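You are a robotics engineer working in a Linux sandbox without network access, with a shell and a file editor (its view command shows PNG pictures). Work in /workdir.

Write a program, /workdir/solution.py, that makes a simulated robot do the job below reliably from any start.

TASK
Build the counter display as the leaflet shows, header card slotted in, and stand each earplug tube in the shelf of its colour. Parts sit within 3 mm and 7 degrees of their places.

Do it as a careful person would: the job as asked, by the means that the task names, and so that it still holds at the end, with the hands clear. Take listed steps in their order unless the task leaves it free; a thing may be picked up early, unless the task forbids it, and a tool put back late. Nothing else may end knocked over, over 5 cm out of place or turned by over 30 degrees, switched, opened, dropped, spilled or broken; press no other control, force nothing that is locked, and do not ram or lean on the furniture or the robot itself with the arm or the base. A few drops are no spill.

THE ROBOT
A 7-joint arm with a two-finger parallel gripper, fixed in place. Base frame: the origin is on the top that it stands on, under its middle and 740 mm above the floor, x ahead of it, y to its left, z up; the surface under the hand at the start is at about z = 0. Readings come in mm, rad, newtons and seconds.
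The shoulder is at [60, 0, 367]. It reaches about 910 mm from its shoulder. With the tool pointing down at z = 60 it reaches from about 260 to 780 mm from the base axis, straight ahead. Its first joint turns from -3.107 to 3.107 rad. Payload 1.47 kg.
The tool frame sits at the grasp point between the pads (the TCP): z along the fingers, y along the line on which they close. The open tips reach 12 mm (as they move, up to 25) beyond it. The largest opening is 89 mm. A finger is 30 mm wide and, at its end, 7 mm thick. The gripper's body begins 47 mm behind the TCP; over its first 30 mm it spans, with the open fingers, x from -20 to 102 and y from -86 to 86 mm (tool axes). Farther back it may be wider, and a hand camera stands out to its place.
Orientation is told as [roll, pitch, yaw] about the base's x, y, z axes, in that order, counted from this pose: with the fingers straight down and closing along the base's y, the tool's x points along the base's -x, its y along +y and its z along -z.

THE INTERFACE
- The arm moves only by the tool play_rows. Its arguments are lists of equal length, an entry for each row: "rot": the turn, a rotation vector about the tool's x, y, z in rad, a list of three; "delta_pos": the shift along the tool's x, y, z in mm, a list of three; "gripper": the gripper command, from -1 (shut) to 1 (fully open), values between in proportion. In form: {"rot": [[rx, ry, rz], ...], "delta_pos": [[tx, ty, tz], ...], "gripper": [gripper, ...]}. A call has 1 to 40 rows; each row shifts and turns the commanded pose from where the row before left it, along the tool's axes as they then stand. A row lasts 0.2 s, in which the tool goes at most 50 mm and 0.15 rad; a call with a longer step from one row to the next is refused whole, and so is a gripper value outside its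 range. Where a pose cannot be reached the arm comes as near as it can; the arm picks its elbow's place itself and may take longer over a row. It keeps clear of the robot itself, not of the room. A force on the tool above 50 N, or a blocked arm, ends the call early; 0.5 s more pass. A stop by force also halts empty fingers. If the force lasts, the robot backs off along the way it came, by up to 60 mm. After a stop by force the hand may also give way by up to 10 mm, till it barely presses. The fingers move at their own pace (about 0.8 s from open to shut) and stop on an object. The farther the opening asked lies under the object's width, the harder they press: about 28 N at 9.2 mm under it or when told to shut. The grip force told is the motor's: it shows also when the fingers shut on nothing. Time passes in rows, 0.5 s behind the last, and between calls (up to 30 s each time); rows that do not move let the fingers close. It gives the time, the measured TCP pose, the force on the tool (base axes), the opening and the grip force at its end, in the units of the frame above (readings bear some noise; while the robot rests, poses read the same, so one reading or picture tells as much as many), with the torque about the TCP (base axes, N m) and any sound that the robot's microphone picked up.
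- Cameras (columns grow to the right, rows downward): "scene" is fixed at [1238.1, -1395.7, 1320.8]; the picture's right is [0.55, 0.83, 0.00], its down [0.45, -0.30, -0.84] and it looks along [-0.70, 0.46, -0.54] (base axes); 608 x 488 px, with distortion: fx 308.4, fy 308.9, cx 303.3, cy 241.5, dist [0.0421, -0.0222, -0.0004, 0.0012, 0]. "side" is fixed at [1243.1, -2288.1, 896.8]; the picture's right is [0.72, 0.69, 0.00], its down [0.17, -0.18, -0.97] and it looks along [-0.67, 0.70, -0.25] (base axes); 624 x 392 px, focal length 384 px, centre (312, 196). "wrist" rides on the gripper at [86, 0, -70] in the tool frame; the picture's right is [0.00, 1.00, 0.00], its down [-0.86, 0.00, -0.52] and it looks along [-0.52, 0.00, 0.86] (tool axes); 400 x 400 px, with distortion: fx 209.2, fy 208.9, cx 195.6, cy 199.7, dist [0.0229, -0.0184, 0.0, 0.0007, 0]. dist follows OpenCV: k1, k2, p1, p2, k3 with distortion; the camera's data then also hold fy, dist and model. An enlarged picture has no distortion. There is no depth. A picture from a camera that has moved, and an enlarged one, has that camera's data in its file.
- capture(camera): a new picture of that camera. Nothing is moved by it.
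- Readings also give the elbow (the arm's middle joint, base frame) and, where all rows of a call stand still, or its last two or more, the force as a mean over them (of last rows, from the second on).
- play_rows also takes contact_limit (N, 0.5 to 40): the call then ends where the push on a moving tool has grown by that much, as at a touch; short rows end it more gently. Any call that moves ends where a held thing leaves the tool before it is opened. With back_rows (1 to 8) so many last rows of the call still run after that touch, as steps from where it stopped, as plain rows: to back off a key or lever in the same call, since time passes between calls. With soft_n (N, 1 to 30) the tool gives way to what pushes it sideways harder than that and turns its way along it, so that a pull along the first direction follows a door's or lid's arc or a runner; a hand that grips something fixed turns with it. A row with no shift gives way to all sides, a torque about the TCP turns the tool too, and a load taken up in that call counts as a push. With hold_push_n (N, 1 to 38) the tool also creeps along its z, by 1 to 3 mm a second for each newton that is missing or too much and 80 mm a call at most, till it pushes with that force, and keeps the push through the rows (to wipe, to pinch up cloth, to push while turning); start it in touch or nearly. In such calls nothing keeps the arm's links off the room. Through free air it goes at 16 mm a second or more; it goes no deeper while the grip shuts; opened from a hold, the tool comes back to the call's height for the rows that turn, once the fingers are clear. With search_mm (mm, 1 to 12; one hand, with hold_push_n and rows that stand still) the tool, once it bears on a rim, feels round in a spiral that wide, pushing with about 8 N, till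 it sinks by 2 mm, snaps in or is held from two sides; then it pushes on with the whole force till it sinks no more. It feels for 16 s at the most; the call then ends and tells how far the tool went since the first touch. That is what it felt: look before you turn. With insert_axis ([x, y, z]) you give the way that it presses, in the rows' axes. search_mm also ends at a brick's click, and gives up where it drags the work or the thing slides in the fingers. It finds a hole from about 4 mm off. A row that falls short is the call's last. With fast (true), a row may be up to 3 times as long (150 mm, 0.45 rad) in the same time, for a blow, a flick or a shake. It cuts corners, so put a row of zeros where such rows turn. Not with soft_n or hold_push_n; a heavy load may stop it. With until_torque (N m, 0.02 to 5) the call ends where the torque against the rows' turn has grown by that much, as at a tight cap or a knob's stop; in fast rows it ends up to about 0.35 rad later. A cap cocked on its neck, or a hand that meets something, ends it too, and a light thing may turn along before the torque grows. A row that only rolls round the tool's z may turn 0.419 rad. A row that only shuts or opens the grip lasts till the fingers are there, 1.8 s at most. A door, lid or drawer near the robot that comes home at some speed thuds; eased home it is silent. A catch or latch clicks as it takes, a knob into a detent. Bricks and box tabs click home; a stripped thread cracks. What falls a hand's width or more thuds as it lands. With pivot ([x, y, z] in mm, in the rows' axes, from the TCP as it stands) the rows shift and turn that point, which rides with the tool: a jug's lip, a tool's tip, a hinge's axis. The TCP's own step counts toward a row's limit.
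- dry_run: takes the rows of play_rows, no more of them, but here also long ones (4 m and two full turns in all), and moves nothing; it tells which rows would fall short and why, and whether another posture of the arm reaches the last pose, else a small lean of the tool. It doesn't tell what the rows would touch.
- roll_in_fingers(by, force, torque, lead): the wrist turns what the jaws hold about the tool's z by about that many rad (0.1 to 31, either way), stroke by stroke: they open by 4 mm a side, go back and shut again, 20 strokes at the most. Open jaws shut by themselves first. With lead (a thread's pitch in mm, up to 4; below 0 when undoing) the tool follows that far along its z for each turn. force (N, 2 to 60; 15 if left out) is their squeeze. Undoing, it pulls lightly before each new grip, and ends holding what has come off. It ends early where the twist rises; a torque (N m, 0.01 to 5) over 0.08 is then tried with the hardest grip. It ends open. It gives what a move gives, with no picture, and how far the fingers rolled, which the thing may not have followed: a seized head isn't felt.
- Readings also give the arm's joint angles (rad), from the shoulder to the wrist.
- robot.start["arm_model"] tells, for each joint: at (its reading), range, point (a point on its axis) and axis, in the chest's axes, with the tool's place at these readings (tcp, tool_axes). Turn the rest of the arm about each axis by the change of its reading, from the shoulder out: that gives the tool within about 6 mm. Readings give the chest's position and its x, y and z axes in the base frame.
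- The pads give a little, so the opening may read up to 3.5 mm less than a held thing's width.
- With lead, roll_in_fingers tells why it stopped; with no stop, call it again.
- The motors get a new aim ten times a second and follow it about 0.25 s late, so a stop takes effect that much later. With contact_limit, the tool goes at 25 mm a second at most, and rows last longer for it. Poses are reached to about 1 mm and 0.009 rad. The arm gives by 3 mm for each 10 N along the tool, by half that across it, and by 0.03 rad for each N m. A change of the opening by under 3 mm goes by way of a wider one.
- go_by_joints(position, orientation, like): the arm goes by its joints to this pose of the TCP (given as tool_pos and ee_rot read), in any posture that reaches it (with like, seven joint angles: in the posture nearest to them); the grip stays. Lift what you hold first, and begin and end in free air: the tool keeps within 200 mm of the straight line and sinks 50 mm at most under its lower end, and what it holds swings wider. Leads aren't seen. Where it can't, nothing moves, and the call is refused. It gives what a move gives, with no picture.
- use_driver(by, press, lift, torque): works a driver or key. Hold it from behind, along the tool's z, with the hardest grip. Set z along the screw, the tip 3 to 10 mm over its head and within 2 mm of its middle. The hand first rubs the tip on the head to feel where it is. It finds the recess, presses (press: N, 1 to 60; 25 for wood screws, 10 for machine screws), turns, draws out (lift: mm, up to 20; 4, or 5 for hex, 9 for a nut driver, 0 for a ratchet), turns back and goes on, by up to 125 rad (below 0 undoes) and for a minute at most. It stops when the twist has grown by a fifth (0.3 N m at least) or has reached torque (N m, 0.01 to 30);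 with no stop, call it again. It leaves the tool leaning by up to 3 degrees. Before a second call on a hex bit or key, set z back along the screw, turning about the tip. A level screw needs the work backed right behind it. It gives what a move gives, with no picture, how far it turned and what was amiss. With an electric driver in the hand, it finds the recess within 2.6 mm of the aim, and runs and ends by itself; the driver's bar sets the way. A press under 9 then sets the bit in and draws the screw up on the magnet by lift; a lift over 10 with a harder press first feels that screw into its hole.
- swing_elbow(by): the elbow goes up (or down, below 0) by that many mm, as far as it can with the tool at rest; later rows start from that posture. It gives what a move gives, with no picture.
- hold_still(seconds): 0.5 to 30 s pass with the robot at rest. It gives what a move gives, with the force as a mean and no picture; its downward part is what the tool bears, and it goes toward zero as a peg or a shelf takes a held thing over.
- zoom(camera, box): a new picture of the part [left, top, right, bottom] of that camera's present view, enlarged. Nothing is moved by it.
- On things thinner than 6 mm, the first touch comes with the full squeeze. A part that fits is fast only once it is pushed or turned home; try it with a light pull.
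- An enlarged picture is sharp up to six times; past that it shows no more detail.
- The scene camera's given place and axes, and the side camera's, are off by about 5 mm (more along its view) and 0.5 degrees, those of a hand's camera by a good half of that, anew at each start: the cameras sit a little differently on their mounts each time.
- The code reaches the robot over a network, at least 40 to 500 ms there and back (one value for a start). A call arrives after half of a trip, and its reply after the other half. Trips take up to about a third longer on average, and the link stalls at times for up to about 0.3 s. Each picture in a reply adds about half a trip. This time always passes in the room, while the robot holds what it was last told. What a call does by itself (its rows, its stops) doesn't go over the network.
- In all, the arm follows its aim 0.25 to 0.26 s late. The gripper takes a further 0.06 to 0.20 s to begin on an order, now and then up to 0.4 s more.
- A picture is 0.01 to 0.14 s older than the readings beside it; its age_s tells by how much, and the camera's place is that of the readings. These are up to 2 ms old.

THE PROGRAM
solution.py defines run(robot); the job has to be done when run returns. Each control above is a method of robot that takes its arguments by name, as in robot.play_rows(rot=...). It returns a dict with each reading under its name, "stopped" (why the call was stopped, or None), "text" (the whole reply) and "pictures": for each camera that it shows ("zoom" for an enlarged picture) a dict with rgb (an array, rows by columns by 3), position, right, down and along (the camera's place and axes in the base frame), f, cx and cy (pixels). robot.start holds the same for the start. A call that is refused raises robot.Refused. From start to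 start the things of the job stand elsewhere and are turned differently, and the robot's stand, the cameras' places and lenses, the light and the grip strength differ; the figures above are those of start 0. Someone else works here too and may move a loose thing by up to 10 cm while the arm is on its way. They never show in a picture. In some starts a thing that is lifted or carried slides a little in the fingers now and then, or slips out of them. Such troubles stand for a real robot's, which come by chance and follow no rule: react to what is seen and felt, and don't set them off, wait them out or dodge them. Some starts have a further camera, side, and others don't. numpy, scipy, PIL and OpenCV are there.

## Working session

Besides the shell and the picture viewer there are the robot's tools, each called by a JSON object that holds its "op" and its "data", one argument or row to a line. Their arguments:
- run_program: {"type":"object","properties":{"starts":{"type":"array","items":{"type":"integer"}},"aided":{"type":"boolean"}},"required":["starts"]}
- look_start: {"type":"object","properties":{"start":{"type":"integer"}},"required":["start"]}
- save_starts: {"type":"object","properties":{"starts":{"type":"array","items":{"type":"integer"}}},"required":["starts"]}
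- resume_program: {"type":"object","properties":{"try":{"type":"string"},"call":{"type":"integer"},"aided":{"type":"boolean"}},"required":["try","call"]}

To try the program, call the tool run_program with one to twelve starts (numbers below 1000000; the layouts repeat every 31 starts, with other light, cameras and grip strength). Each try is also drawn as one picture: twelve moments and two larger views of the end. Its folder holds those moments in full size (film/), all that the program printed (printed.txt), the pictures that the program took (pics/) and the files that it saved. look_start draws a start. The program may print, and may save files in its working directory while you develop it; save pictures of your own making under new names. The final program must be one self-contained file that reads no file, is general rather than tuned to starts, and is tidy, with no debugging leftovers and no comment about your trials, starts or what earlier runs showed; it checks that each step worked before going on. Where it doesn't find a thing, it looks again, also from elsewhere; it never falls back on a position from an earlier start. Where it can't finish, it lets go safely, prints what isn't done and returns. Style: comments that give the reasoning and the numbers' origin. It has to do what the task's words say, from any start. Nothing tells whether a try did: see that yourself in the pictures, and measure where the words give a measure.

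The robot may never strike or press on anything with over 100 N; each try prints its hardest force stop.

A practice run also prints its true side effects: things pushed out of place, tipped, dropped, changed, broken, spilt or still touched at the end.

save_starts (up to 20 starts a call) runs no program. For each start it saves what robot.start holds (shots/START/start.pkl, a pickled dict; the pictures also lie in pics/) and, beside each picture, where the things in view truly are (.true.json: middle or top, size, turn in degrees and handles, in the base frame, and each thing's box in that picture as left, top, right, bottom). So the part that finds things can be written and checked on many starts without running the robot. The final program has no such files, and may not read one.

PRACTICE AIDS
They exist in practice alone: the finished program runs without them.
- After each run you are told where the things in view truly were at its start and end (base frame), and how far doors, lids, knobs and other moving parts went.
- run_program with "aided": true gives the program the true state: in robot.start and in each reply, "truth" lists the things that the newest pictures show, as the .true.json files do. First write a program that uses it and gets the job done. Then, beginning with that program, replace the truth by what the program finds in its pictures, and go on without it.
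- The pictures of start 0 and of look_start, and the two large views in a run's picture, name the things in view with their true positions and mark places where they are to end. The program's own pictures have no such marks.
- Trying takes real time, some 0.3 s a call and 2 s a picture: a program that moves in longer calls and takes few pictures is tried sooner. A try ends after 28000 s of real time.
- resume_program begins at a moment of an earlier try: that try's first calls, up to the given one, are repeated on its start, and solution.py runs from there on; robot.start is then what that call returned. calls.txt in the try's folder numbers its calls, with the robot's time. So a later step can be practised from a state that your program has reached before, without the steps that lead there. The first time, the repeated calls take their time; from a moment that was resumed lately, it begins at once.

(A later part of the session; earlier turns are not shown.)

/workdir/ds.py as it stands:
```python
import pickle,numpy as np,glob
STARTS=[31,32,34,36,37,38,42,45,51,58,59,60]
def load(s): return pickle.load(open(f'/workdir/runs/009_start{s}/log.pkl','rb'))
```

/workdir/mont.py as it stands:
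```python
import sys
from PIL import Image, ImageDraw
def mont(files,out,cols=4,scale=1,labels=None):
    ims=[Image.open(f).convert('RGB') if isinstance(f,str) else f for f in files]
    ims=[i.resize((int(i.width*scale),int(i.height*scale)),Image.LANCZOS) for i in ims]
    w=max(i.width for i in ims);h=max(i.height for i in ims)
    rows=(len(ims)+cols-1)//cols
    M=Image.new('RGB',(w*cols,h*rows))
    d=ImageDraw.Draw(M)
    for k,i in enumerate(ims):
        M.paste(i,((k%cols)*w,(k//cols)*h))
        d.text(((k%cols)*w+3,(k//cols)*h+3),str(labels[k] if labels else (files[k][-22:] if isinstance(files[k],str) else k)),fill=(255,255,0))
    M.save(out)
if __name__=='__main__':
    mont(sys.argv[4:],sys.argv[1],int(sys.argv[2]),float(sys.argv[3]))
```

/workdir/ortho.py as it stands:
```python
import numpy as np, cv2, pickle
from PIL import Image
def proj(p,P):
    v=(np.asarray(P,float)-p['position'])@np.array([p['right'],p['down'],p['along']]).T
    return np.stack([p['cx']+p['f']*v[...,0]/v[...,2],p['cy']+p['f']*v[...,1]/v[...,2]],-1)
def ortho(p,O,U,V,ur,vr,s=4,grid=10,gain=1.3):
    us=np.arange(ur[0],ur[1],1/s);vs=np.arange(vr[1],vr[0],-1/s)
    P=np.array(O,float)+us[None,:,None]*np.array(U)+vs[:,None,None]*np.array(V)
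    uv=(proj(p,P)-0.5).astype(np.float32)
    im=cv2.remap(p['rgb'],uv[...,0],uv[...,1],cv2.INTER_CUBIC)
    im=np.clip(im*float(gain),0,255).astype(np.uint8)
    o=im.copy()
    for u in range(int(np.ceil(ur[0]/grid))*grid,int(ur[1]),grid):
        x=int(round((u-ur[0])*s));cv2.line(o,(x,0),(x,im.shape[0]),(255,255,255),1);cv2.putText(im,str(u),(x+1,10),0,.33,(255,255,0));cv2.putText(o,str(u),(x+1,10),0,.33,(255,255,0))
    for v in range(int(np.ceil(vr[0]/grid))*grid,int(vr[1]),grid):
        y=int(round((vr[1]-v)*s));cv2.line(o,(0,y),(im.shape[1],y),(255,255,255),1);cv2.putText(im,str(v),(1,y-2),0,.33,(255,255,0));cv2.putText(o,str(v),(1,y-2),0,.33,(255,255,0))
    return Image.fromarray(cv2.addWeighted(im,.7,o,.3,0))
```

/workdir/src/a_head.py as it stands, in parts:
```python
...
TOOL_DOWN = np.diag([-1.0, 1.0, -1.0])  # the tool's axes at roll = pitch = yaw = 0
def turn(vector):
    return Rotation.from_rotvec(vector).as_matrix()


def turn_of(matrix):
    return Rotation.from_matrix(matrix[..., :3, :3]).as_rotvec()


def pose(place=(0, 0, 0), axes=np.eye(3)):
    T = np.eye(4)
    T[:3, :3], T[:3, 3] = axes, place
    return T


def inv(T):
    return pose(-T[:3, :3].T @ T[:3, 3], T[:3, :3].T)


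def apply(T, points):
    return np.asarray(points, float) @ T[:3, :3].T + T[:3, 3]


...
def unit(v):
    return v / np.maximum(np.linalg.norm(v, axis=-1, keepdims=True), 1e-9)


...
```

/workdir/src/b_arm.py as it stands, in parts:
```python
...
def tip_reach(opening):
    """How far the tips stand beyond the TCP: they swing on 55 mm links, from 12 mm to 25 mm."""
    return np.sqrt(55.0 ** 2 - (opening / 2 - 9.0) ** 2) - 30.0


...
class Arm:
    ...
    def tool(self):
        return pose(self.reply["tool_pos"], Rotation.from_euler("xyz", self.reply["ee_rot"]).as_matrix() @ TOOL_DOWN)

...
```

View /workdir/v/h.png

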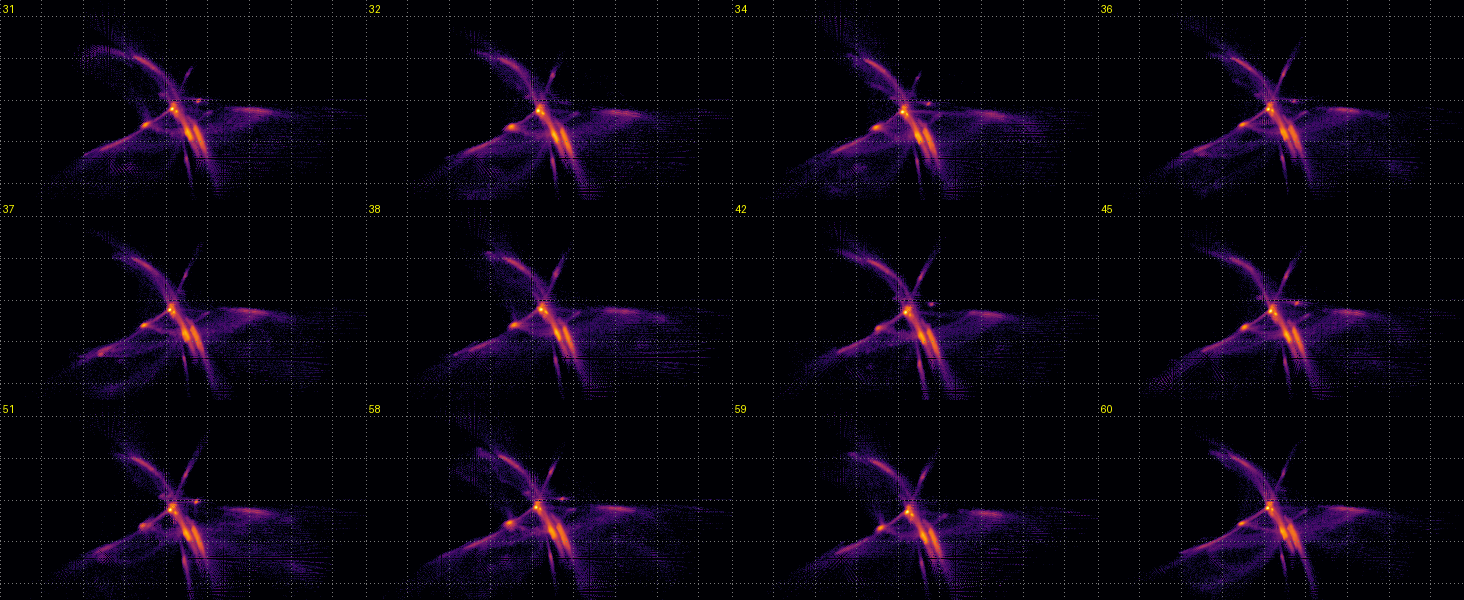

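```bash
cd /workdir && cat > /tmp/a.py <<'E'
import sys;sys.path.insert(0,'/workdir')
from ds import *
from ortho import *
from mont import mont
LOG,TR,B,st=load(59)
# robot plate, base frame
ims=[]
for s,ks in ((59,(9,0)),(31,(10,)),(38,(9,))):
    LOG,TR,B,st=load(s)
    for k in ks:
        ims.append(ortho(LOG[k][2],[0,0,100],[1,0,0],[0,1,0],(-60,200),(-190,190),s=1.6,grid=20,gain=3))
mont(ims,'v/a.png',4)
LOG,TR,B,st=load(36)
lf=[t for t in TR if t['name']=='display leaflet'][0];print(lf,np.linalg.inv(B)@np.r_[lf['centre'],1])
ims=[]
for k in (0,1):
    a=np.radians(63);c=np.array(lf['centre'])
    ims.append(ortho(LOG[k][2],B[:3,:3]@[0,-36,0]+c,B[:3,0],B[:3,:3]@[0,np.cos(a),np.sin(a)],(-230,230),(-170,170),s=1.8,grid=50,gain=1.3))
mont(ims,'v/b.png',2)
E
python3 /tmp/a.py
```

```text
{'name': 'display leaflet', 'centre': [592.0, 179.0, 133.0], 'size': [420.0, 193.0, 265.0], 'yaw': -48.0, 'tilt': 0, 'foot_top_z': [0.0, 265.0]} [-28.27355724 265.44217152 133.           1.        ]
```

View /workdir/v/a.png

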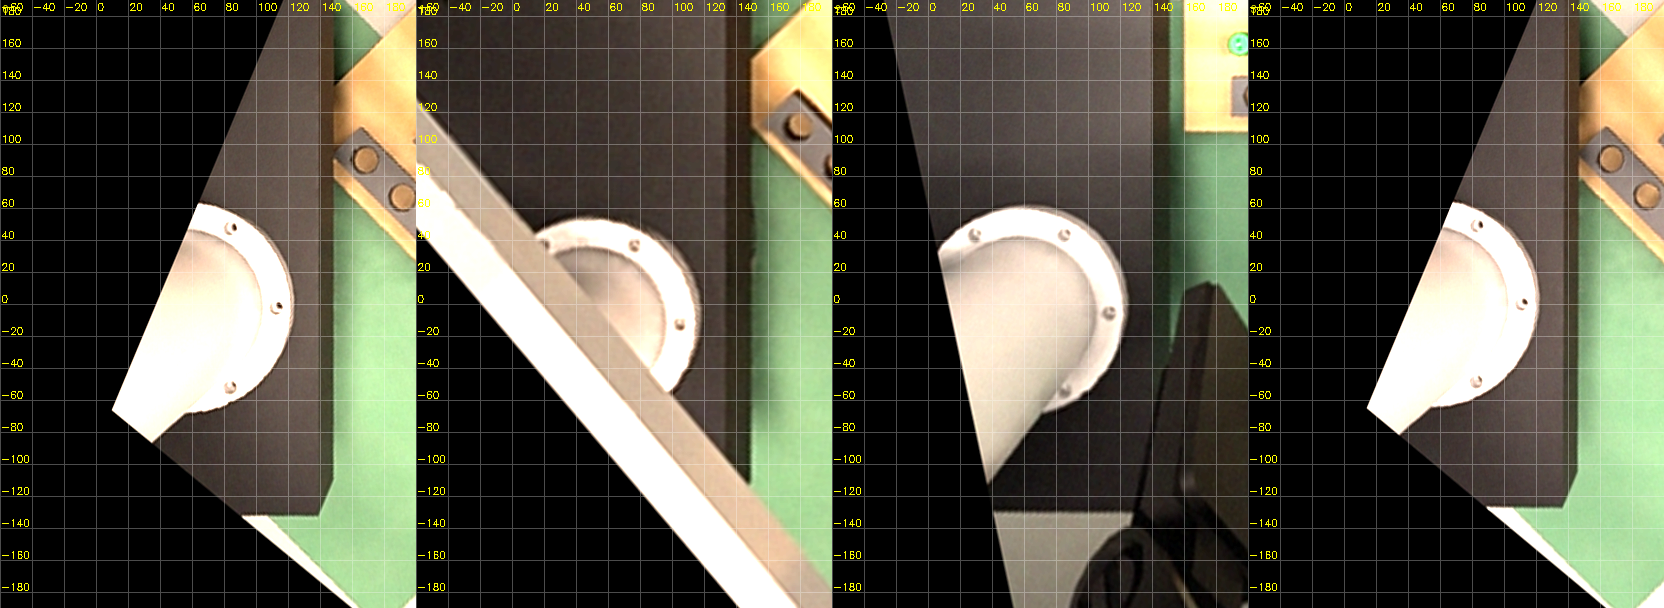

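View /workdir/v/b.png

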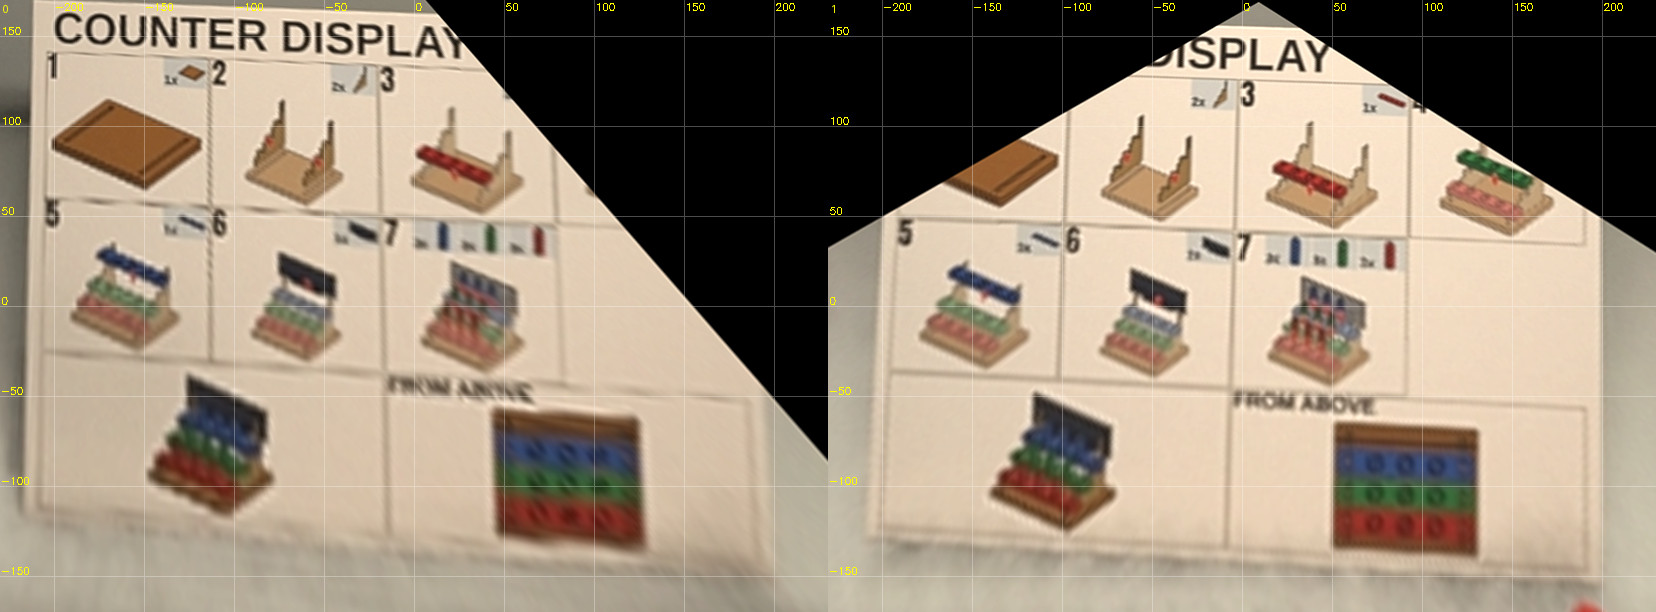

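```bash
cd /workdir && cat > /tmp/a.py <<'E'
import sys;sys.path.insert(0,'/workdir')
from ds import *
from ortho import *
from mont import mont
ims=[]
for s,ks in ((31,(10,9,0)),(59,(9,0,8))):
    LOG,TR,B,st=load(s)
    for k in ks:
        print(s,k,np.round(LOG[k][2]['position']))
        ims.append(ortho(LOG[k][2],[0,0,100],[1,0,0],[0,1,0],(-20,200),(-190,400),s=1.1,grid=50,gain=2.5))
mont(ims,'v/a.png',6)
LOG,TR,B,st=load(60)
E
python3 /tmp/a.py; python3 tab.py 0 | cut -c1-420 | grep -v 'board:' | awk 'NR%3!=1 || 1' | sed 's/tool .*//' | head -100
```

```text
31 10 [249. 170. 389.]
31 9 [209. 300. 390.]
31 0 [344. 240. 503.]
59 9 [226.  84. 390.]
59 0 [344. 241. 503.]
59 8 [290. 206. 390.]
0 board [470. 230.] 0.0 robot@ [-470, -230] 
   shelf 3 [225,30,19]y0r742 [177,137,19]y178r743 [225,-40,19]y0r720
    tube 6 [358,-60,27]r845 [240,-168,27]r712 [131,-110,38]r612 [321,-176,27]r792 [-83,-169,9]y178T90r391 [367,-172,27]r839
1 board [470. 130.] 0.0 robot@ [-470, -130] 
   shelf 3 [225,30,19]y0r713 [275,97,19]y-12r778 [373,-114,8]y97r843
    tube 9 [276,-197,27]r749 [-287,-60,38]r195 [-208,62,38]r324 [-126,-19,38]r361 [100,115,38]r620 [132,103,38]r645 [155,-12,38]r636 [-271,176,27]r365 [-46,-112,38]r424
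   d side:[-250,0,76]y0 [-170,0,76]y0 r card:[-210,112,51]y0 eaflet:[-23,267,133]y1
2 board [424. -29.] -45.0 robot@ [-320, -280] 
   shelf 3 [225,31,19]y0r627 [247,119,19]y-174r693 [225,-40,19]y0r595
    tube 8 [322,-156,27]r654 [-252,87,38]r373 [-90,109,38]r452 [119,83,38]r569 [302,-203,27]r626 [255,-183,27]r582 [-57,-169,27]r285 [384,-128,27]r720
3 board [470. 180.] 0.0 robot@ [-470, -180] 
   shelf 3 [384,-64,13]y-110T7r861 [228,63,19]y-23r739 [225,-40,19]y0r708
    tube 9 [-35,-168,9]y7T90r435 [-201,75,38]r370 [-290,-71,38]r210 [-212,-44,38]r291 [313,170,9]y5T90r857 [-90,125,38]r487 [308,-137,38]r779 [-194,-110,38]r284 [-38,106,38]r518
   d side:[-250,0,76]y0 [-170,0,76]y0 r card:[-210,112,51]y0 towel:[-456,255,20]
4 board [424. -29.] -45.0 robot@ [-320, -280] 
   shelf 3 [225,31,19]y0r627 [225,100,19]y0r664 [225,-40,19]y0r595
    tube 8 [322,-152,27]r654 [-38,-167,27]r303 [-126,-33,38]r314 [372,55,9]y-87T90r768 [257,-196,27]r583 [383,-134,27]r717 [-137,66,38]r391 [291,-82,38]r642
5 board [424. -29.] -45.0 robot@ [-320, -280] 
   shelf 3 [225,31,19]y0r627 [351,26,14]y-90T25r737 [225,-40,19]y0r595
    tube 7 [146,130,38]r620 [-144,-49,38]r290 [-52,-160,27]r294 [285,-158,27]r617 [-132,-8,38]r330 [395,-113,27]r734 [247,98,38]r681
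6 board [ 280. -320.] -90.0 robot@ [-320, -280] 
   shelf 3 [225,30,19]y0r626 [11,148,15]y0T31r541 [312,-38,19]y176r676
    tube 9 [348,-181,27]r675 [-308,65,38]r345 [-121,-85,38]r278 [-134,-44,38]r300 [390,-97,27]r733 [-137,51,38]r378 [354,22,27]r738 [-216,-18,38]r281 [288,-165,27]r618
   d side:[-250,0,76]y0 [-170,0,76]y0 r card:[-210,112,51]y0 eaflet:[-4,276,133]y-1
7 board [424. -29.] -45.0 robot@ [-320, -280] 
   shelf 3 [257,29,19]y-177r654 [254,170,16]y87T5r729 [225,-40,19]y0r595
    tube 8 [371,-53,9]y-89T90r727 [-134,-38,38]r305 [-29,-171,27]r311 [255,-167,9]y-177T90r585 [131,-110,38]r481 [107,118,38]r583 [-76,-152,27]r275 [306,-181,27]r634
8 board [424. -29.] -45.0 robot@ [-320, -280] 
   shelf 3 [225,31,19]y0r627 [257,150,17]y93T6r719 [225,-40,19]y0r595
    tube 8 [101,113,38]r576 [-138,55,38]r381 [-120,-5,38]r340 [351,49,27]r747 [-60,-119,38]r306 [245,-194,27]r571 [-65,125,38]r478 [291,-168,27]r621
9 board [320. 280.] 0.0 robot@ [-320, -280] 
   shelf 3 [397,-108,8]y114r737 [324,93,19]y36r744 [225,-40,19]y0r595
    tube 6 [174,39,38]r588 [-22,115,38]r494 [196,2,38]r588 [320,-135,38]r656 [235,-199,27]r560 [281,-210,27]r605
10 board [424. -29.] -45.0 robot@ [-320, -280] 
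   shelf 3 [225,31,19]y0r627 [315,142,18]y143T9r762 [225,-40,19]y0r595
    tube 5 [264,-152,27]r597 [117,150,27]r613 [131,-110,38]r481 [-67,-124,38]r297 [385,-73,27]r734
11 board [ 280. -120.] -90.0 robot@ [-120, -280] 
   shelf 3 [245,24,19]y-174r475 [225,100,19]y0r513 [225,-40,19]y0r420
    tube 8 [365,21,27]r570 [-317,21,38]r359 [-225,33,38]r330 [356,-191,27]r484 [370,-47,9]y96T90r542 [334,-178,9]y-180T90r465 [-103,166,18]y-63T68r446 [274,-138,38]r418
   d side:[-250,0,76]y0 [-170,0,76]y0 r card:[-210,112,51]y0 eaflet:[-33,275,133]y-2 towel:[-457,255,20]
12 board [320. 280.] 0.0 robot@ [-320, -280] 
   shelf 3 [225,30,19]y0r626 [225,100,19]y0r664 [225,-40,19]y0r595
    tube 8 [350,-19,27]r719 [-208,-25,38]r278 [-87,-172,27]r256 [281,165,27]r747 [314,-182,27]r641 [356,-137,27]r690 [-137,-22,38]r316 [242,-155,27]r575
   d side:[-250,0,76]y0 [-170,0,76]y0 r card:[-210,112,51]y0 eaflet:[-31,255,133]y1 plinth:[0,0,19]y0
13 board [320. 280.] 0.0 robot@ [-320, -280] 
   shelf 3 [225,30,19]y0r626 [198,119,19]y-178r653 [225,-40,19]y0r595
    tube 8 [368,26,9]y86T90r752 [-56,-162,27]r289 [-125,-30,38]r317 [326,-154,27]r658 [249,-167,27]r580 [337,-48,38]r696 [-73,-108,38]r300 [173,-110,38]r521
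14 board [424. -29.] -45.0 robot@ [-320, -280] 
   shelf 3 [225,31,19]y0r627 [252,97,19]y-4r685 [310,-179,8]y178r638
    tube 7 [236,-22,38]r613 [-120,66,38]r399 [-111,166,22]y-174T54r492 [380,-109,27]r720 [-70,-202,27]r262 [371,-13,9]y-100T90r740 [336,-130,38]r673
15 board [320. 280.] 0.0 robot@ [-320, -280] 
   shelf 3 [225,30,19]y0r626 [225,100,19]y0r664 [225,-40,19]y0r595
    tube 6 [308,-199,27]r633 [397,-100,27]r739 [259,-191,27]r585 [257,-110,38]r601 [16,104,38]r510 [365,-12,27]r735
16 board [320. 280.] 0.0 robot@ [-320, -280] 
   shelf 3 [225,30,19]y0r626 [271,116,19]y-166r711 [383,-105,8]y-109r724
    tube 9 [311,-77,38]r662 [-124,18,38]r356 [-88,-105,38]r290 [-207,23,38]r323 [304,-195,27]r629 [149,151,27]r636 [273,-38,38]r640 [-85,123,38]r466 [-33,-168,27]r308
   d side:[-250,0,76]y0 [-170,0,76]y0 r card:[-210,112,51]y0 plinth:[0,0,19]y0
17 board [320. 280.] 0.0 robot@ [-320, -280] 
   shelf 3 [212,15,19]y179r608 [225,100,19]y0r664 [225,-40,19]y0r595
    tube 6 [377,-48,27]r734 [295,168,9]y-9T90r760 [237,154,27]r706 [379,-121,27]r716 [-36,121,38]r491 [-47,-163,27]r297
18 board [320. 280.] 0.0 robot@ [-320, -280] 
   shelf 3 [225,30,19]y0r626 [130,126,19]y-4r606 [225,-40,19]y0r595
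    tube 9 [367,4,27]r743 [-315,-9,38]r271 [-278,81,38]r363 [-127,44,38]r377 [226,-168,9]y-26T90r557 [362,-95,27]r706 [260,-216,9]y-163T90r583 [-134,-28,38]r313 [389,-141,27]r722
   d side:[-250,0,76]y0 [-170,0,76]y0 r card:[-210,112,51]y0 plinth:[0,0,19]y0
19 board [ 280. -120.] -90.0 robot@ [-120, -280] 
   shelf 3 [225,30,19]y0r463 [285,81,19]y-3r542 [353,-170,8]y-171r485
    tube 9 [381,-73,27]r542 [-204,-26,38]r267 [-313,-7,38]r334 [-214,54,38]r346 [290,139,38]r586 [237,162,27]r568 [257,-110,38]r413 [-305,-60,38]r287 [3,112,38]r410
   d side:[-250,0,76]y0 [-170,0,76]y0 r card:[-210,112,51]y0 eaflet:[-41,271,133]y2
20 board [ 280. -120.] -90.0 robot@ [-120, -280] 
   shelf 3 [225,30,19]y0r463 [353,-55,14]y-87T20r523 [225,-40,19]y0r420
    tube 8 [150,124,38]r485 [-136,-8,38]r272 [1,111,38]r409 [-307,83,38]r408 [305,129,38]r589 [262,-207,27]r388 [280,173,27]r604 [215,137,38]r534
21 board [495. -99.] -45.0 robot@ [-420, -280] 
   shelf 3 [257,36,19]y-174r747 [213,113,19]y9r745 [225,-40,19]y0r688
    tube 8 [321,-201,27]r745 [-320,75,38]r369 [-84,-171,27]r353 [367,-154,27]r797 [-17,134,38]r578 [390,-94,27]r831 [-285,-7,38]r305 [173,-110,38]r617
22 board [320. 280.] 0.0 robot@ [-320, -280] 
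   shelf 3 [346,13,18]y-176T7r727 [225,100,19]y0r664 [225,-40,19]y0r595
    tube 8 [361,-64,27]r714 [-152,-110,38]r239 [-259,139,38]r423 [265,-210,27]r589 [-141,21,38]r350 [328,-151,27]r660 [-62,-174,27]r278 [259,-160,27]r591
23 board [420. 280.] 0.0 robot@ [-420, -280] 
   shelf 3 [225,30,19]y0r715 [225,100,19]y0r748 [225,-40,19]y0r688
    tube 9 [367,-104,27]r806 [-315,74,38]r369 [-125,69,38]r456 [-236,-110,38]r250 [269,-160,27]r699 [299,-110,38]r738 [-75,-149,27]r369 [-131,-11,38]r394 [350,-195,27]r774
   d side:[-250,0,76]y0 [-170,0,76]y0 r card:[-210,112,51]y0 plinth:[0,0,19]y0
24 board [470. 230.] 0.0 robot@ [-470, -230] 
   shelf 3 [225,30,19]y0r742 [225,100,19]y0r769 [225,-40,19]y0r720
    tube 9 [381,-30,27]r874 [-291,-53,38]r251 [-78,119,38]r524 [-311,39,38]r312 [284,-151,27]r758 [-123,-30,38]r400 [350,41,27]r863 [-213,-40,38]r319 [350,-117,27]r827
   d side:[-250,0,76]y0 [-170,0,76]y0 r card:[-210,112,51]y0 eaflet:[25,279,133]y1
25 board [ 280. -120.] -90.0 robot@ [-120, -280] 
   shelf 3 [225,30,19]y0r463 [250,87,19]y-180r521 [225,-40,19]y0r420
    tube 7 [351,-111,27]r500 [-305,172,9]y5T90r488 [362,22,27]r568 [308,-169,27]r442 [371,-65,27]r536 [-319,30,38]r368 [361,-28,27]r543
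26 board [424. -29.] -45.0 robot@ [-320, -280] 
   shelf 3 [225,31,19]y0r627 [288,164,16]y64T6r752 [225,-40,19]y0r595
    tube 8 [238,-191,27]r564 [-129,-66,38]r286 [-27,-210,27]r301 [367,29,9]y-91T90r753 [312,-154,27]r644 [394,-78,27]r742 [-62,-164,27]r282 [350,-62,27]r704
27 board [520. 130.] 0.0 robot@ [-520, -130] 
   shelf 3 [225,30,19]y0r761 [225,100,19]y0r779 [225,-40,19]y0r750
    tube 5 [341,-162,27]r861 [-236,-110,38]r284 [220,168,9]y178T90r797 [-72,-107,38]r448 [-63,-199,27]r462
   d side:[-250,0,76]y0 [-170,0,76]y0 r card:[-210,112,51]y0
28 board [424. -29.] -45.0 robot@ [-320, -280] 
   shelf 3 [225,31,19]y0r627 [319,111,19]y-177r748 [225,-40,19]y0r595
    tube 9 [11,169,22]y-72T54r557 [-277,31,38]r313 [-248,187,27]r472 [-201,-12,38]r293 [396,-132,27]r731 [237,-168,9]y-176T90r568 [339,-126,38]r676 [-123,75,38]r405 [-38,-177,27]r300
   d side:[-250,0,76]y0 [-170,0,76]y0 r card:[-210,112,51]y0 towel:[-457,256,20]
29 board [320. 280.] 0.0 robot@ [-320, -280] 
```

View /workdir/v/a.png

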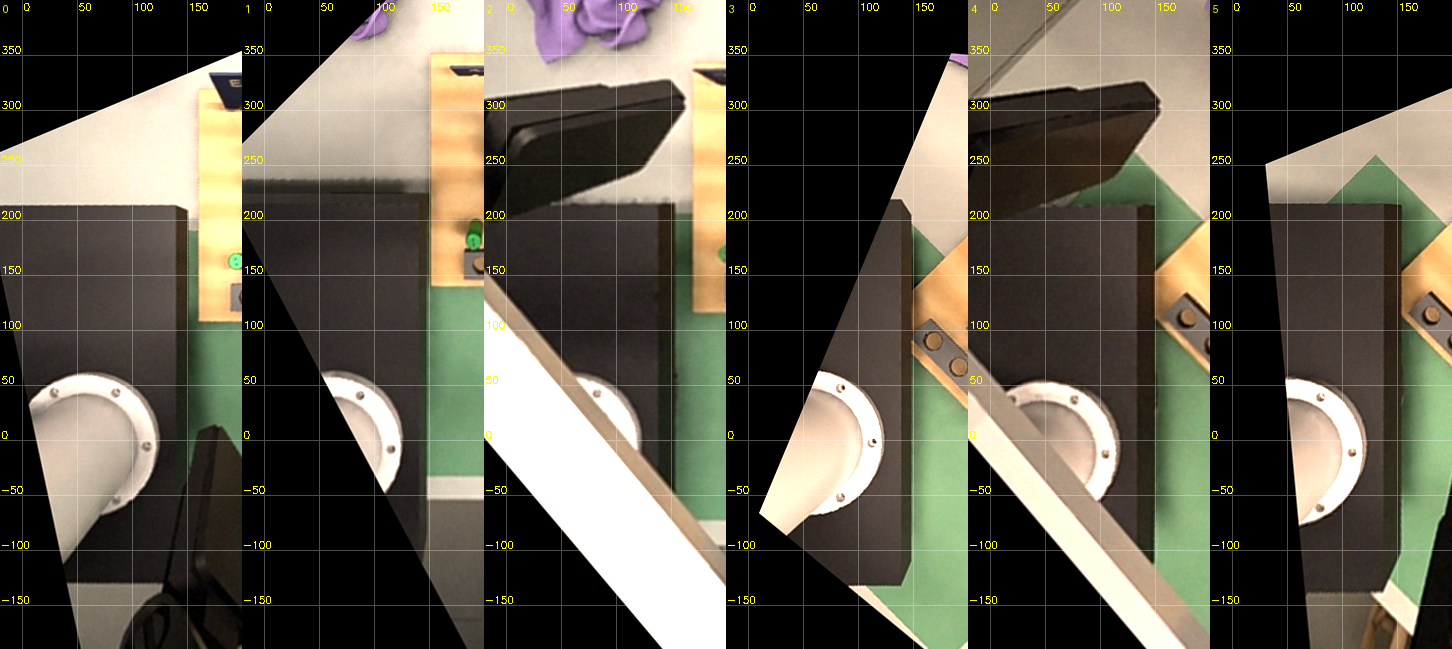

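```bash
cd /workdir && cat > src/c_boxes.py <<'E'
# ---------------------------------------------------------------------------
# Solids.  Everything that can be touched or can hide something is a set of boxes.
# ---------------------------------------------------------------------------
SIGNS = np.array(list(itertools.product((-1.0, 1.0), repeat=3)))


class Boxes:
    def __init__(self, poses, halves):
        self.poses, self.halves = np.reshape(poses, (-1, 4, 4)), np.reshape(halves, (-1, 3))

    @staticmethod
    def of(*spans):
        """From (x0, x1, y0, y1, z0, z1) for each box."""
        spans = np.reshape(spans, (-1, 3, 2)).astype(float)
        return Boxes([pose(s.mean(1)) for s in spans], np.abs(spans[..., 1] - spans[..., 0]) / 2)

    def at(self, T):
        return Boxes(T @ self.poses, self.halves)

    def grown(self, by):
        return Boxes(self.poses, self.halves + by)

    def __add__(self, other):
        return Boxes(np.concatenate([self.poses, other.poses]), np.concatenate([self.halves, other.halves]))

    def corners(self):
        return np.array([apply(T, SIGNS * half) for T, half in zip(self.poses, self.halves)])

    def distance(self, points):
        """From each point to each box; below zero inside."""
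        local = np.einsum("nji,...nj->...ni", self.poses[:, :3, :3], points[..., None, :] - self.poses[:, :3, 3])
        over = np.abs(local) - self.halves
        return np.linalg.norm(np.maximum(over, 0), axis=-1) + np.minimum(over.max(-1), 0)

    def clearance(self, placements, others, enough=30.0):
        """The least gap to the other boxes for each placement of these, by separating axes."""
        poses = np.asarray(placements)[:, None] @ self.poses
        radius = np.linalg.norm(self.halves, axis=1)[:, None]
        k, m, n = np.nonzero(others.distance(poses[..., :3, 3]) - radius < enough)
        A, B = poses[k, m, :3, :3].transpose(0, 2, 1), others.poses[n, :3, :3].transpose(0, 2, 1)
        axes = unit(np.concatenate([A, B, np.cross(A[:, :, None], B[:, None]).reshape(-1, 9, 3)], 1))
        apart = (np.abs(axes @ (poses[k, m, :3, 3] - others.poses[n, :3, 3])[..., None])
                 - np.abs(axes @ A.transpose(0, 2, 1)) @ self.halves[m, :, None]
                 - np.abs(axes @ B.transpose(0, 2, 1)) @ others.halves[n, :, None])[..., 0]
        apart[np.linalg.norm(axes, axis=2) < 0.5] = -np.inf  # parallel edges give no axis
        least = np.full(len(poses), enough)
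        np.minimum.at(least, k, apart.max(1))
        return least


NOTHING = Boxes([], [])


def finger_boxes(opening):
    """Pads and links in the tool's frame, as measured in the cameras' pictures."""
    inner, tip = opening / 2, tip_reach(opening)
    return Boxes.of(*[(-half, half, side * inner, side * (inner + thick), tip - low, tip - high)
                      for side in (-1, 1)
                      for half, thick, low, high in ((15.5, 7.5, 0, 39), (9, 15, 8, 40), (14, 20, 38, 53),
                                                     (14, 34, 53, 66), (15, max(42, 68 - inner), 63, 100))])


# The gripper's body, the box at its back, the camera with its stalk, and the wrist.
HAND_BODY = Boxes.of((-27, 27, -53, 53, -47, -85), (-40, 40, -56, 56, -85, -180), (-58, -30, -30, 30, -83, -123),
                     (72, 108, -18, 18, -60, -100), (30, 92, -13, 13, -88, -138), (-46, 46, -46, 46, -180, -295))


def hand_boxes(opening):
    return finger_boxes(opening) + HAND_BODY


E
cat > src/d_vision.py <<'E'
# ---------------------------------------------------------------------------
# Pictures.  Only the wrist camera is used: it can go close, and its mounting
# error can be measured, since it stays the same however the hand is turned.
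# ---------------------------------------------------------------------------
def ramp(value, middle, width):
    return np.clip(0.5 + (value - middle) / width, 0, 1)


class Lens:
    """What all pictures share: the error of the camera's mounting and the colour cast."""

    def __init__(self):
        self.error = np.eye(4)
        self.cast = np.zeros(2)

    def balance(self, pictures):
        """The table is grey and fills much of the view: its colour is the cast."""
        chroma = np.concatenate([p.chroma[p.light > 4] for p in pictures])
        for reach in (0.25, 0.12, 0.08, 0.08):
            self.cast = np.median(chroma[np.abs(chroma - self.cast).max(1) < reach], 0)
        for picture in pictures:
            picture.maps.clear()


class Picture:
    def __init__(self, data, lens, tool, opening):
        self.lens, self.f = lens, data["f"]
        self.centre = np.array([data["cx"], data["cy"]]) - 0.5  # counted from the first pixel's middle
        axes = Rotation.from_matrix(np.array([data["right"], data["down"], data["along"]]).T).as_matrix()
        self.told = pose(data["position"], axes)
        self.rgb = cv2.GaussianBlur(data["rgb"].astype(np.float32), (0, 0), 0.6)
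        logs = np.log(self.rgb + 5)  # the offset keeps the grain of black things from counting as colour
        self.chroma, self.light = logs[..., [0, 2]] - logs[..., 1:2], np.log(self.rgb.mean(2) + 5)
        self.maps = {}
        self.hand = (finger_boxes(opening) + Boxes.of((-27, 27, -53, 53, -47, -85))).grown(1.0).at(tool)

    @property
    def camera(self):
        return self.told @ self.lens.error

    def project(self, points):
        """Pixels and depths."""
        p = apply(inv(self.camera), points)
        return self.centre + self.f * p[..., :2] / np.maximum(p[..., 2:], 1.0), p[..., 2]

    def feature(self, name):
        """A map that runs from 0 to 1 with how much a pixel looks like the named material.

        The limits lie midway between the materials' colours in log(R/G) and log(B/G)."""
        if name not in self.maps:
            r, b = np.moveaxis(self.chroma - self.lens.cast.astype(np.float32), 2, 0)
            self.maps[name] = {
                "red": lambda: ramp(np.minimum(r - 0.5, r + 0.6 * b - 0.38), 0, 0.2),
                "green": lambda: ramp(np.minimum.reduce([-r - 0.5 * b - 0.58, -r - 0.2, 0.1 - b]), 0, 0.16),
                "blue": lambda: ramp(np.minimum.reduce([b - r - 0.42, b - 0.18, 0.08 - r]), 0, 0.2),
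                "wood": lambda: ramp(np.minimum.reduce([r - b - 0.25, r - 0.05, 0.25 - r - 0.6 * b]), 0, 0.16),
                "grey": lambda: ramp(0.25 - np.abs(r) - np.abs(b), 0, 0.25),
                "light": lambda: self.light / 0.35,
                "dark": lambda: -self.light / 0.35,
            }[name]().astype(np.float32)
        return self.maps[name]

    @staticmethod
    def read(image, pixels, outside=np.nan):
        """The image's values at any pixels."""
        places = np.moveaxis(pixels[..., ::-1], -1, 0)
        if image.ndim == 3:
            return np.stack([Picture.read(image[..., c], pixels, outside) for c in range(image.shape[2])], -1)
        return ndimage.map_coordinates(image, places, order=1, cval=outside, prefilter=False)

    def depths(self, boxes):
        """The depth, for each pixel, of the nearest of the boxes and the hand itself."""
        boxes, size = boxes + self.hand, np.array(self.light.shape[::-1])
        nearest = np.full(self.light.shape, 1e4, np.float32)
        for T, half, corners in zip(boxes.poses, boxes.halves, boxes.corners()):
            pixels, depth = self.project(corners)
            low, high = (np.clip(edge, 0, size).astype(int) for edge in (pixels.min(0), pixels.max(0) + 2))
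            if depth.max() < 1 or (high <= low).any():
                continue
            view = (inv(T) @ self.camera).astype(np.float32)
            u, v = (((np.arange(low[i], high[i]) - self.centre[i]) / self.f).astype(np.float32) for i in (0, 1))
            enter, leave = 0, np.inf
            for row, reach in zip(view, half.astype(np.float32)):
                slope = 1 / (u * row[0] + v[:, None] * row[1] + row[2] + 1e-9)
                one, other = (-reach - row[3]) * slope, (reach - row[3]) * slope
                enter, leave = np.maximum(enter, np.minimum(one, other)), np.minimum(leave, np.maximum(one, other))
            window = nearest[low[1]:high[1], low[0]:high[0]]
            np.minimum(window, np.where(enter < leave, enter, np.inf), out=window)
        return ndimage.minimum_filter(nearest, 5)  # a little wider, for blur and small errors

    def outline(self, corners, spacing):
        """Points along the outline of a convex solid, and the outward directions in the picture."""
        pixels, depth = self.project(corners)
        if depth.min() < 15:
            return np.zeros((0, 3)), np.zeros((0, 2))
        ring = cv2.convexHull(pixels.astype(np.float32), returnPoints=False)[:, 0]
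        ring = np.append(ring, ring[0])
        run = np.append(0, np.cumsum(np.linalg.norm(np.diff(pixels[ring], axis=0), axis=1)))
        marks = np.arange(0.5, run[-1], max(2.0, spacing * self.f / depth.mean()))
        edge = np.searchsorted(run, marks) - 1
        share = ((marks - run[edge]) / (run[edge + 1] - run[edge]))[:, None]
        a, b = ring[edge], ring[edge + 1]
        return corners[a] + share * (corners[b] - corners[a]), unit(pixels[b] - pixels[a])[:, ::-1] * [1, -1]

    def edges(self, feature, pixels, outward, reach):
        """How far outward, within `reach` pixels, the feature ends; NaN where it doesn't."""
        offsets = np.arange(-np.ceil(reach) - 4, np.ceil(reach) + 5)
        line = pixels[:, None] + offsets[:, None] * outward[:, None]
        value, rgb = np.nan_to_num(self.read(self.feature(feature), line), nan=-99), self.read(self.rgb, line, 0)
        fall = np.where(value[:, 6:-2] > -99, value[:, 2:-6] - value[:, 6:-2], 0)
        steep = np.linalg.norm(rgb[:, 2:] - rgb[:, :-2], axis=2)
        near = 1 - 0.4 * (offsets[4:-4] / (reach + 1)) ** 2
        best = (np.clip(fall, 0, 1) * near * steep[:, 3:-3] ** 0.3).argmax(1)
        # A colour limit is crossed off the true edge; the steepest change of the raw colour is not.
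        around = best[:, None] + np.arange(1, 6)
        weight = np.take_along_axis(steep, around, 1) ** 3 + 1e-9
        found = (weight * offsets[around + 1]).sum(1) / weight.sum(1)
        return np.where(fall[np.arange(len(best)), best] > 0.4, found, np.nan)


def fit(pictures, shapes, guess, leeway, reaches=(6, 3, 1.5), hiding=NOTHING, lens_leeway=None, spacing=2.0):
    """Moves a thing so that its outlines lie on the edges in the pictures.

    shapes: (feature, corners of a convex solid in the thing's frame).
    leeway: how far the thing may be from the guess, along and about the guess's own axes.
    reaches: how far (mm) edges are sought, round by round.  With lens_leeway the camera's
    mounting error is fitted too.  Gives the pose and the share of the outline that was found."""
    lens, T, score = pictures[0].lens, guess.copy(), 0.0
    stiffness = 1 / np.append(leeway, [1e-6] * 6 if lens_leeway is None else lens_leeway) ** 2
    covers = [picture.depths(hiding) for picture in pictures]
    for reach in reaches:
        rows, misses, noises, sought = [], [], [], 0
        for picture, cover in zip(pictures, covers):
            for feature, corners in shapes:
                points, outward = picture.outline(apply(T, corners), spacing)
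                pixels, depth = picture.project(points)
                seen = picture.read(cover, pixels, 0) > depth - 4
                if not seen.any():
                    continue
                points, outward, pixels, depth = points[seen], outward[seen], pixels[seen], depth[seen]
                scale = depth / picture.f
                found = picture.edges(feature, pixels, outward, max(2.0, reach / scale.mean()))
                # An edge point spans a plane with the camera; the outline's point has to lie in it.
                plane = np.column_stack([outward, -((outward * (pixels - picture.centre)).sum(1) + found) / picture.f])
                plane, local = unit(plane), apply(inv(picture.camera), points)
                own = plane @ picture.camera[:3, :3].T @ guess[:3, :3]
                lever = (points - T[:3, 3]) @ guess[:3, :3]
                good = np.isfinite(found)
                rows.append(np.hstack([own, np.cross(lever, own), -plane, -np.cross(local, plane)])[good])
                misses.append((plane * local).sum(1)[good])
                noises.append(np.hypot(0.5 * scale, 0.15)[good])
                sought += len(points)
        if sum(map(len, misses)) < 8:
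            return guess, 0.0
        rows, misses, noises = (np.concatenate(x) for x in (rows, misses, noises))
        moved = inv(guess) @ T
        so_far = np.concatenate([moved[:3, 3], turn_of(moved), lens.error[:3, 3], turn_of(lens.error)])
        step = np.zeros(12)
        for slack in np.linspace(reach / 2, reach / 10, 6):
            # Neighbouring points err alike, so eight of them count as one.
            weight = 1 / (8 * noises ** 2) / (1 + ((misses + rows @ step) / np.hypot(slack, noises)) ** 2) ** 2
            step = -np.linalg.solve(rows.T * weight @ rows + np.diag(stiffness),
                                    rows.T @ (weight * misses) + stiffness * so_far * (np.arange(12) < 6 + 6 * (lens_leeway is not None)))
        T = guess @ pose(moved[:3, 3] + step[:3], turn(step[3:6]) @ moved[:3, :3])
        if lens_leeway is not None:
            lens.error = lens.error @ pose(step[6:9], turn(step[9:]))
        score = np.sum(np.abs(misses + rows @ step) < 2 * noises + 0.3) / sought
    return T, score


E
cat > dev.py <<'E'
import glob,pickle,numpy as np,sys,time
from PIL import Image
from mont import mont
from ds import *
for _f in sorted(glob.glob('/workdir/src/[a-s]_*.py')): exec(compile(open(_f).read(),_f,'exec'))
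np.set_printoptions(precision=2,suppress=True,linewidth=170)
def toolof(r): return pose(r["tool_pos"], Rotation.from_euler("xyz", r["ee_rot"]).as_matrix() @ TOOL_DOWN)
def pics(s):
    LOG,TR,B,st=load(s);lens=Lens()
    P=[Picture(l[2],lens,toolof(l[1]),l[1]['opening']) for l in LOG]
    for p,l in zip(P,LOG): p.tag=l[0];p.raw=l[2]['rgb']
    lens.balance(P[:3])
    return P,TR,B,lens
def classes(p):
    o=np.repeat(p.rgb.mean(2,keepdims=True),3,2)*0.6
    for n,c in (('wood',(200,160,60)),('red',(255,0,0)),('green',(0,255,0)),('blue',(40,80,255))):
        m=p.feature(n)[...,None];o=o*(1-m)+m*np.array(c)
    return o
def draw(p,shapes=(),T=np.eye(4),s=2,gain=1.4,img=None,col=(255,255,255),cover=None):
    im=np.clip((p.rgb if img is None else img)*gain,0,255).astype(np.uint8)
    if cover is not None: im[p.depths(cover)<300]//=2
    im=cv2.resize(im,None,fx=s,fy=s,interpolation=cv2.INTER_CUBIC)
    for f,c in shapes:
        pts,n=p.outline(apply(T,c),1.0)
        for u in (p.project(pts)[0]+.5)*s-.5:
            u=np.round(u).astype(int)
            if (u>=0).all() and (u<400*s).all(): im[u[1],u[0]]=col
    return Image.fromarray(im)
E
cat > /tmp/a.py <<'E'
import sys;sys.path.insert(0,'/workdir')
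from dev import *
ims=[]
for s,ks in ((59,(0,3,7,8,10)),(36,(1,3,9,10,13))):
    P,TR,B,lens=pics(s);print(lens.cast)
    for k in ks:
        o=classes(P[k]);o[P[k].depths(NOTHING)<300]+=(60,0,60)
        ims.append(Image.fromarray(o.clip(0,255).astype(np.uint8)))
mont(ims,'v/a.png',5,0.9)
E
python3 /tmp/a.py
```

```text
[ 0.11 -0.14]
[ 0.06 -0.11]
```

View /workdir/v/a.png

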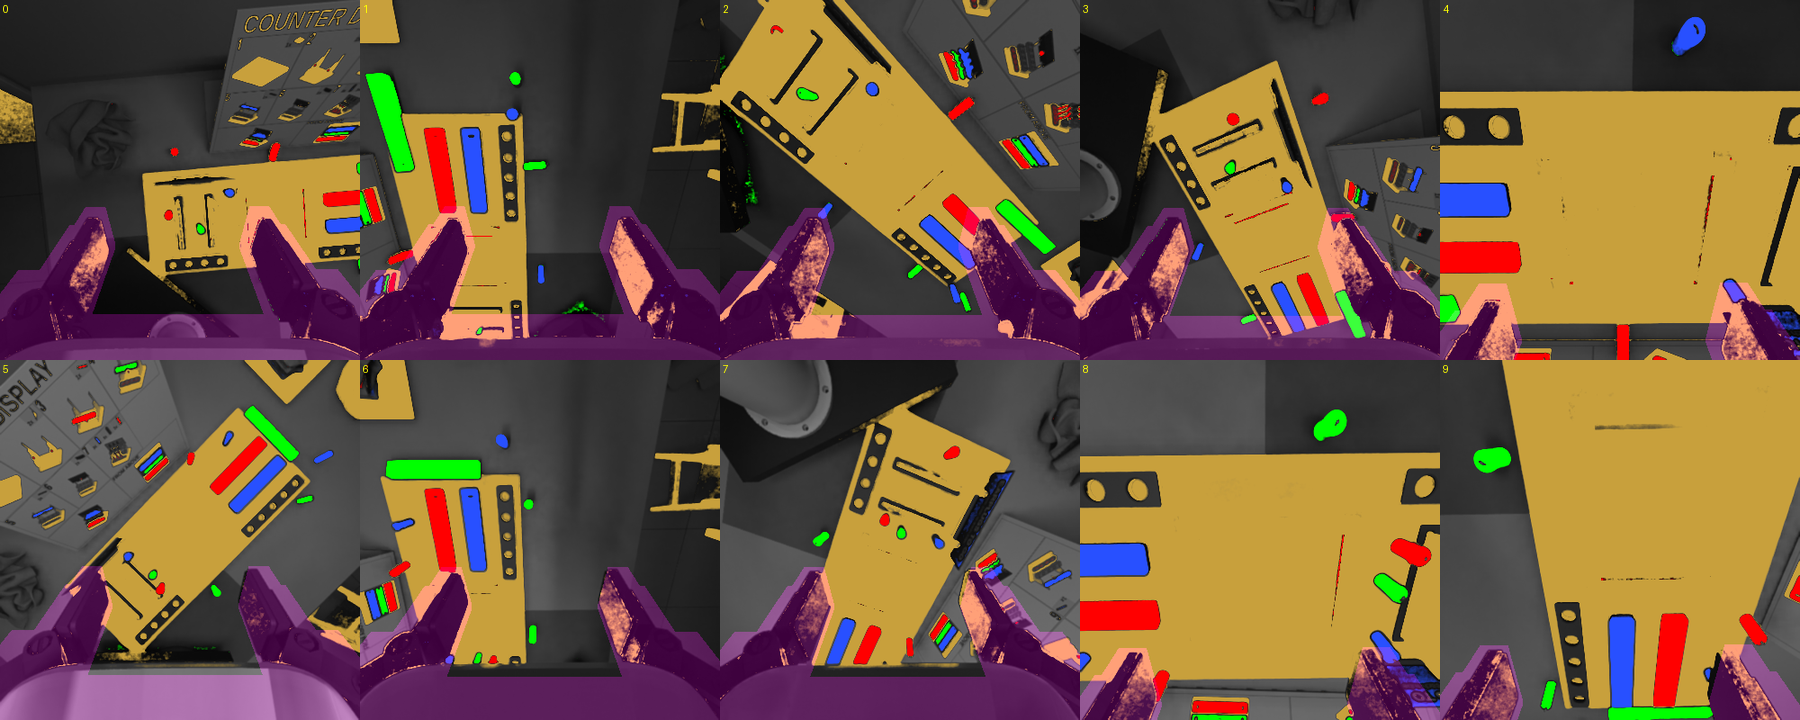

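```bash
cd /workdir && cat > /tmp/a.py <<'E'
import sys;sys.path.insert(0,'/workdir')
from dev import *
ims=[]
for s in STARTS:
    P,TR,B,lens=pics(s);LOG=load(s)[0]
    M=inv(toolof(LOG[3][1]))@P[3].told
    print(s,M[:3,3],M[:3,2],round(P[3].f),P[3].centre)
    ims.append(Image.fromarray((P[3].raw[200:]*1.8).clip(0,255).astype(np.uint8)))
A=[]
for i in range(31):
    st=pickle.load(open(f'shots/{i}/start.pkl','rb'));w=st['pictures']['wrist']
    M=inv(toolof(st))@pose(w['position'],np.array([w['right'],w['down'],w['along']]).T);A.append(np.r_[M[:3,3],M[:3,2],w['f']])
print(np.min(A,0),np.max(A,0))
mont(ims,'v/a.png',4,1,STARTS)
E
python3 /tmp/a.py
```

```text
31 [ 85.47  -0.72 -70.14] [-0.52 -0.    0.86] 204 [195.2 199. ]
32 [ 86.09   0.76 -70.24] [-0.52  0.    0.86] 204 [195.2 199. ]
34 [ 87.76  -0.32 -69.26] [-0.52 -0.    0.86] 204 [195.2 199. ]
36 [ 86.16   0.84 -69.06] [-0.52 -0.    0.86] 204 [195.2 199. ]
37 [ 85.73   1.08 -69.98] [-0.52 -0.    0.86] 204 [195.2 199. ]
38 [ 86.19   0.97 -69.97] [-0.52 -0.    0.86] 204 [195.2 199. ]
42 [ 86.85   0.62 -70.02] [-0.52  0.    0.86] 204 [195.2 199. ]
45 [ 86.04   0.91 -69.97] [-0.52  0.    0.86] 204 [195.2 199. ]
51 [ 85.59  -0.01 -70.07] [-0.52  0.    0.86] 204 [195.2 199. ]
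58 [ 87.    -0.   -69.51] [-0.52  0.    0.86] 204 [195.2 199. ]
59 [ 85.83  -0.64 -69.54] [-0.52  0.    0.86] 204 [195.2 199. ]
60 [ 86.92  -1.01 -69.5 ] [-0.52  0.    0.86] 204 [195.2 199. ]
[ 85.1   -1.   -70.2   -0.52  -0.     0.86 209.2 ] [ 87.3    1.37 -69.6   -0.52   0.     0.86 209.2 ]
```

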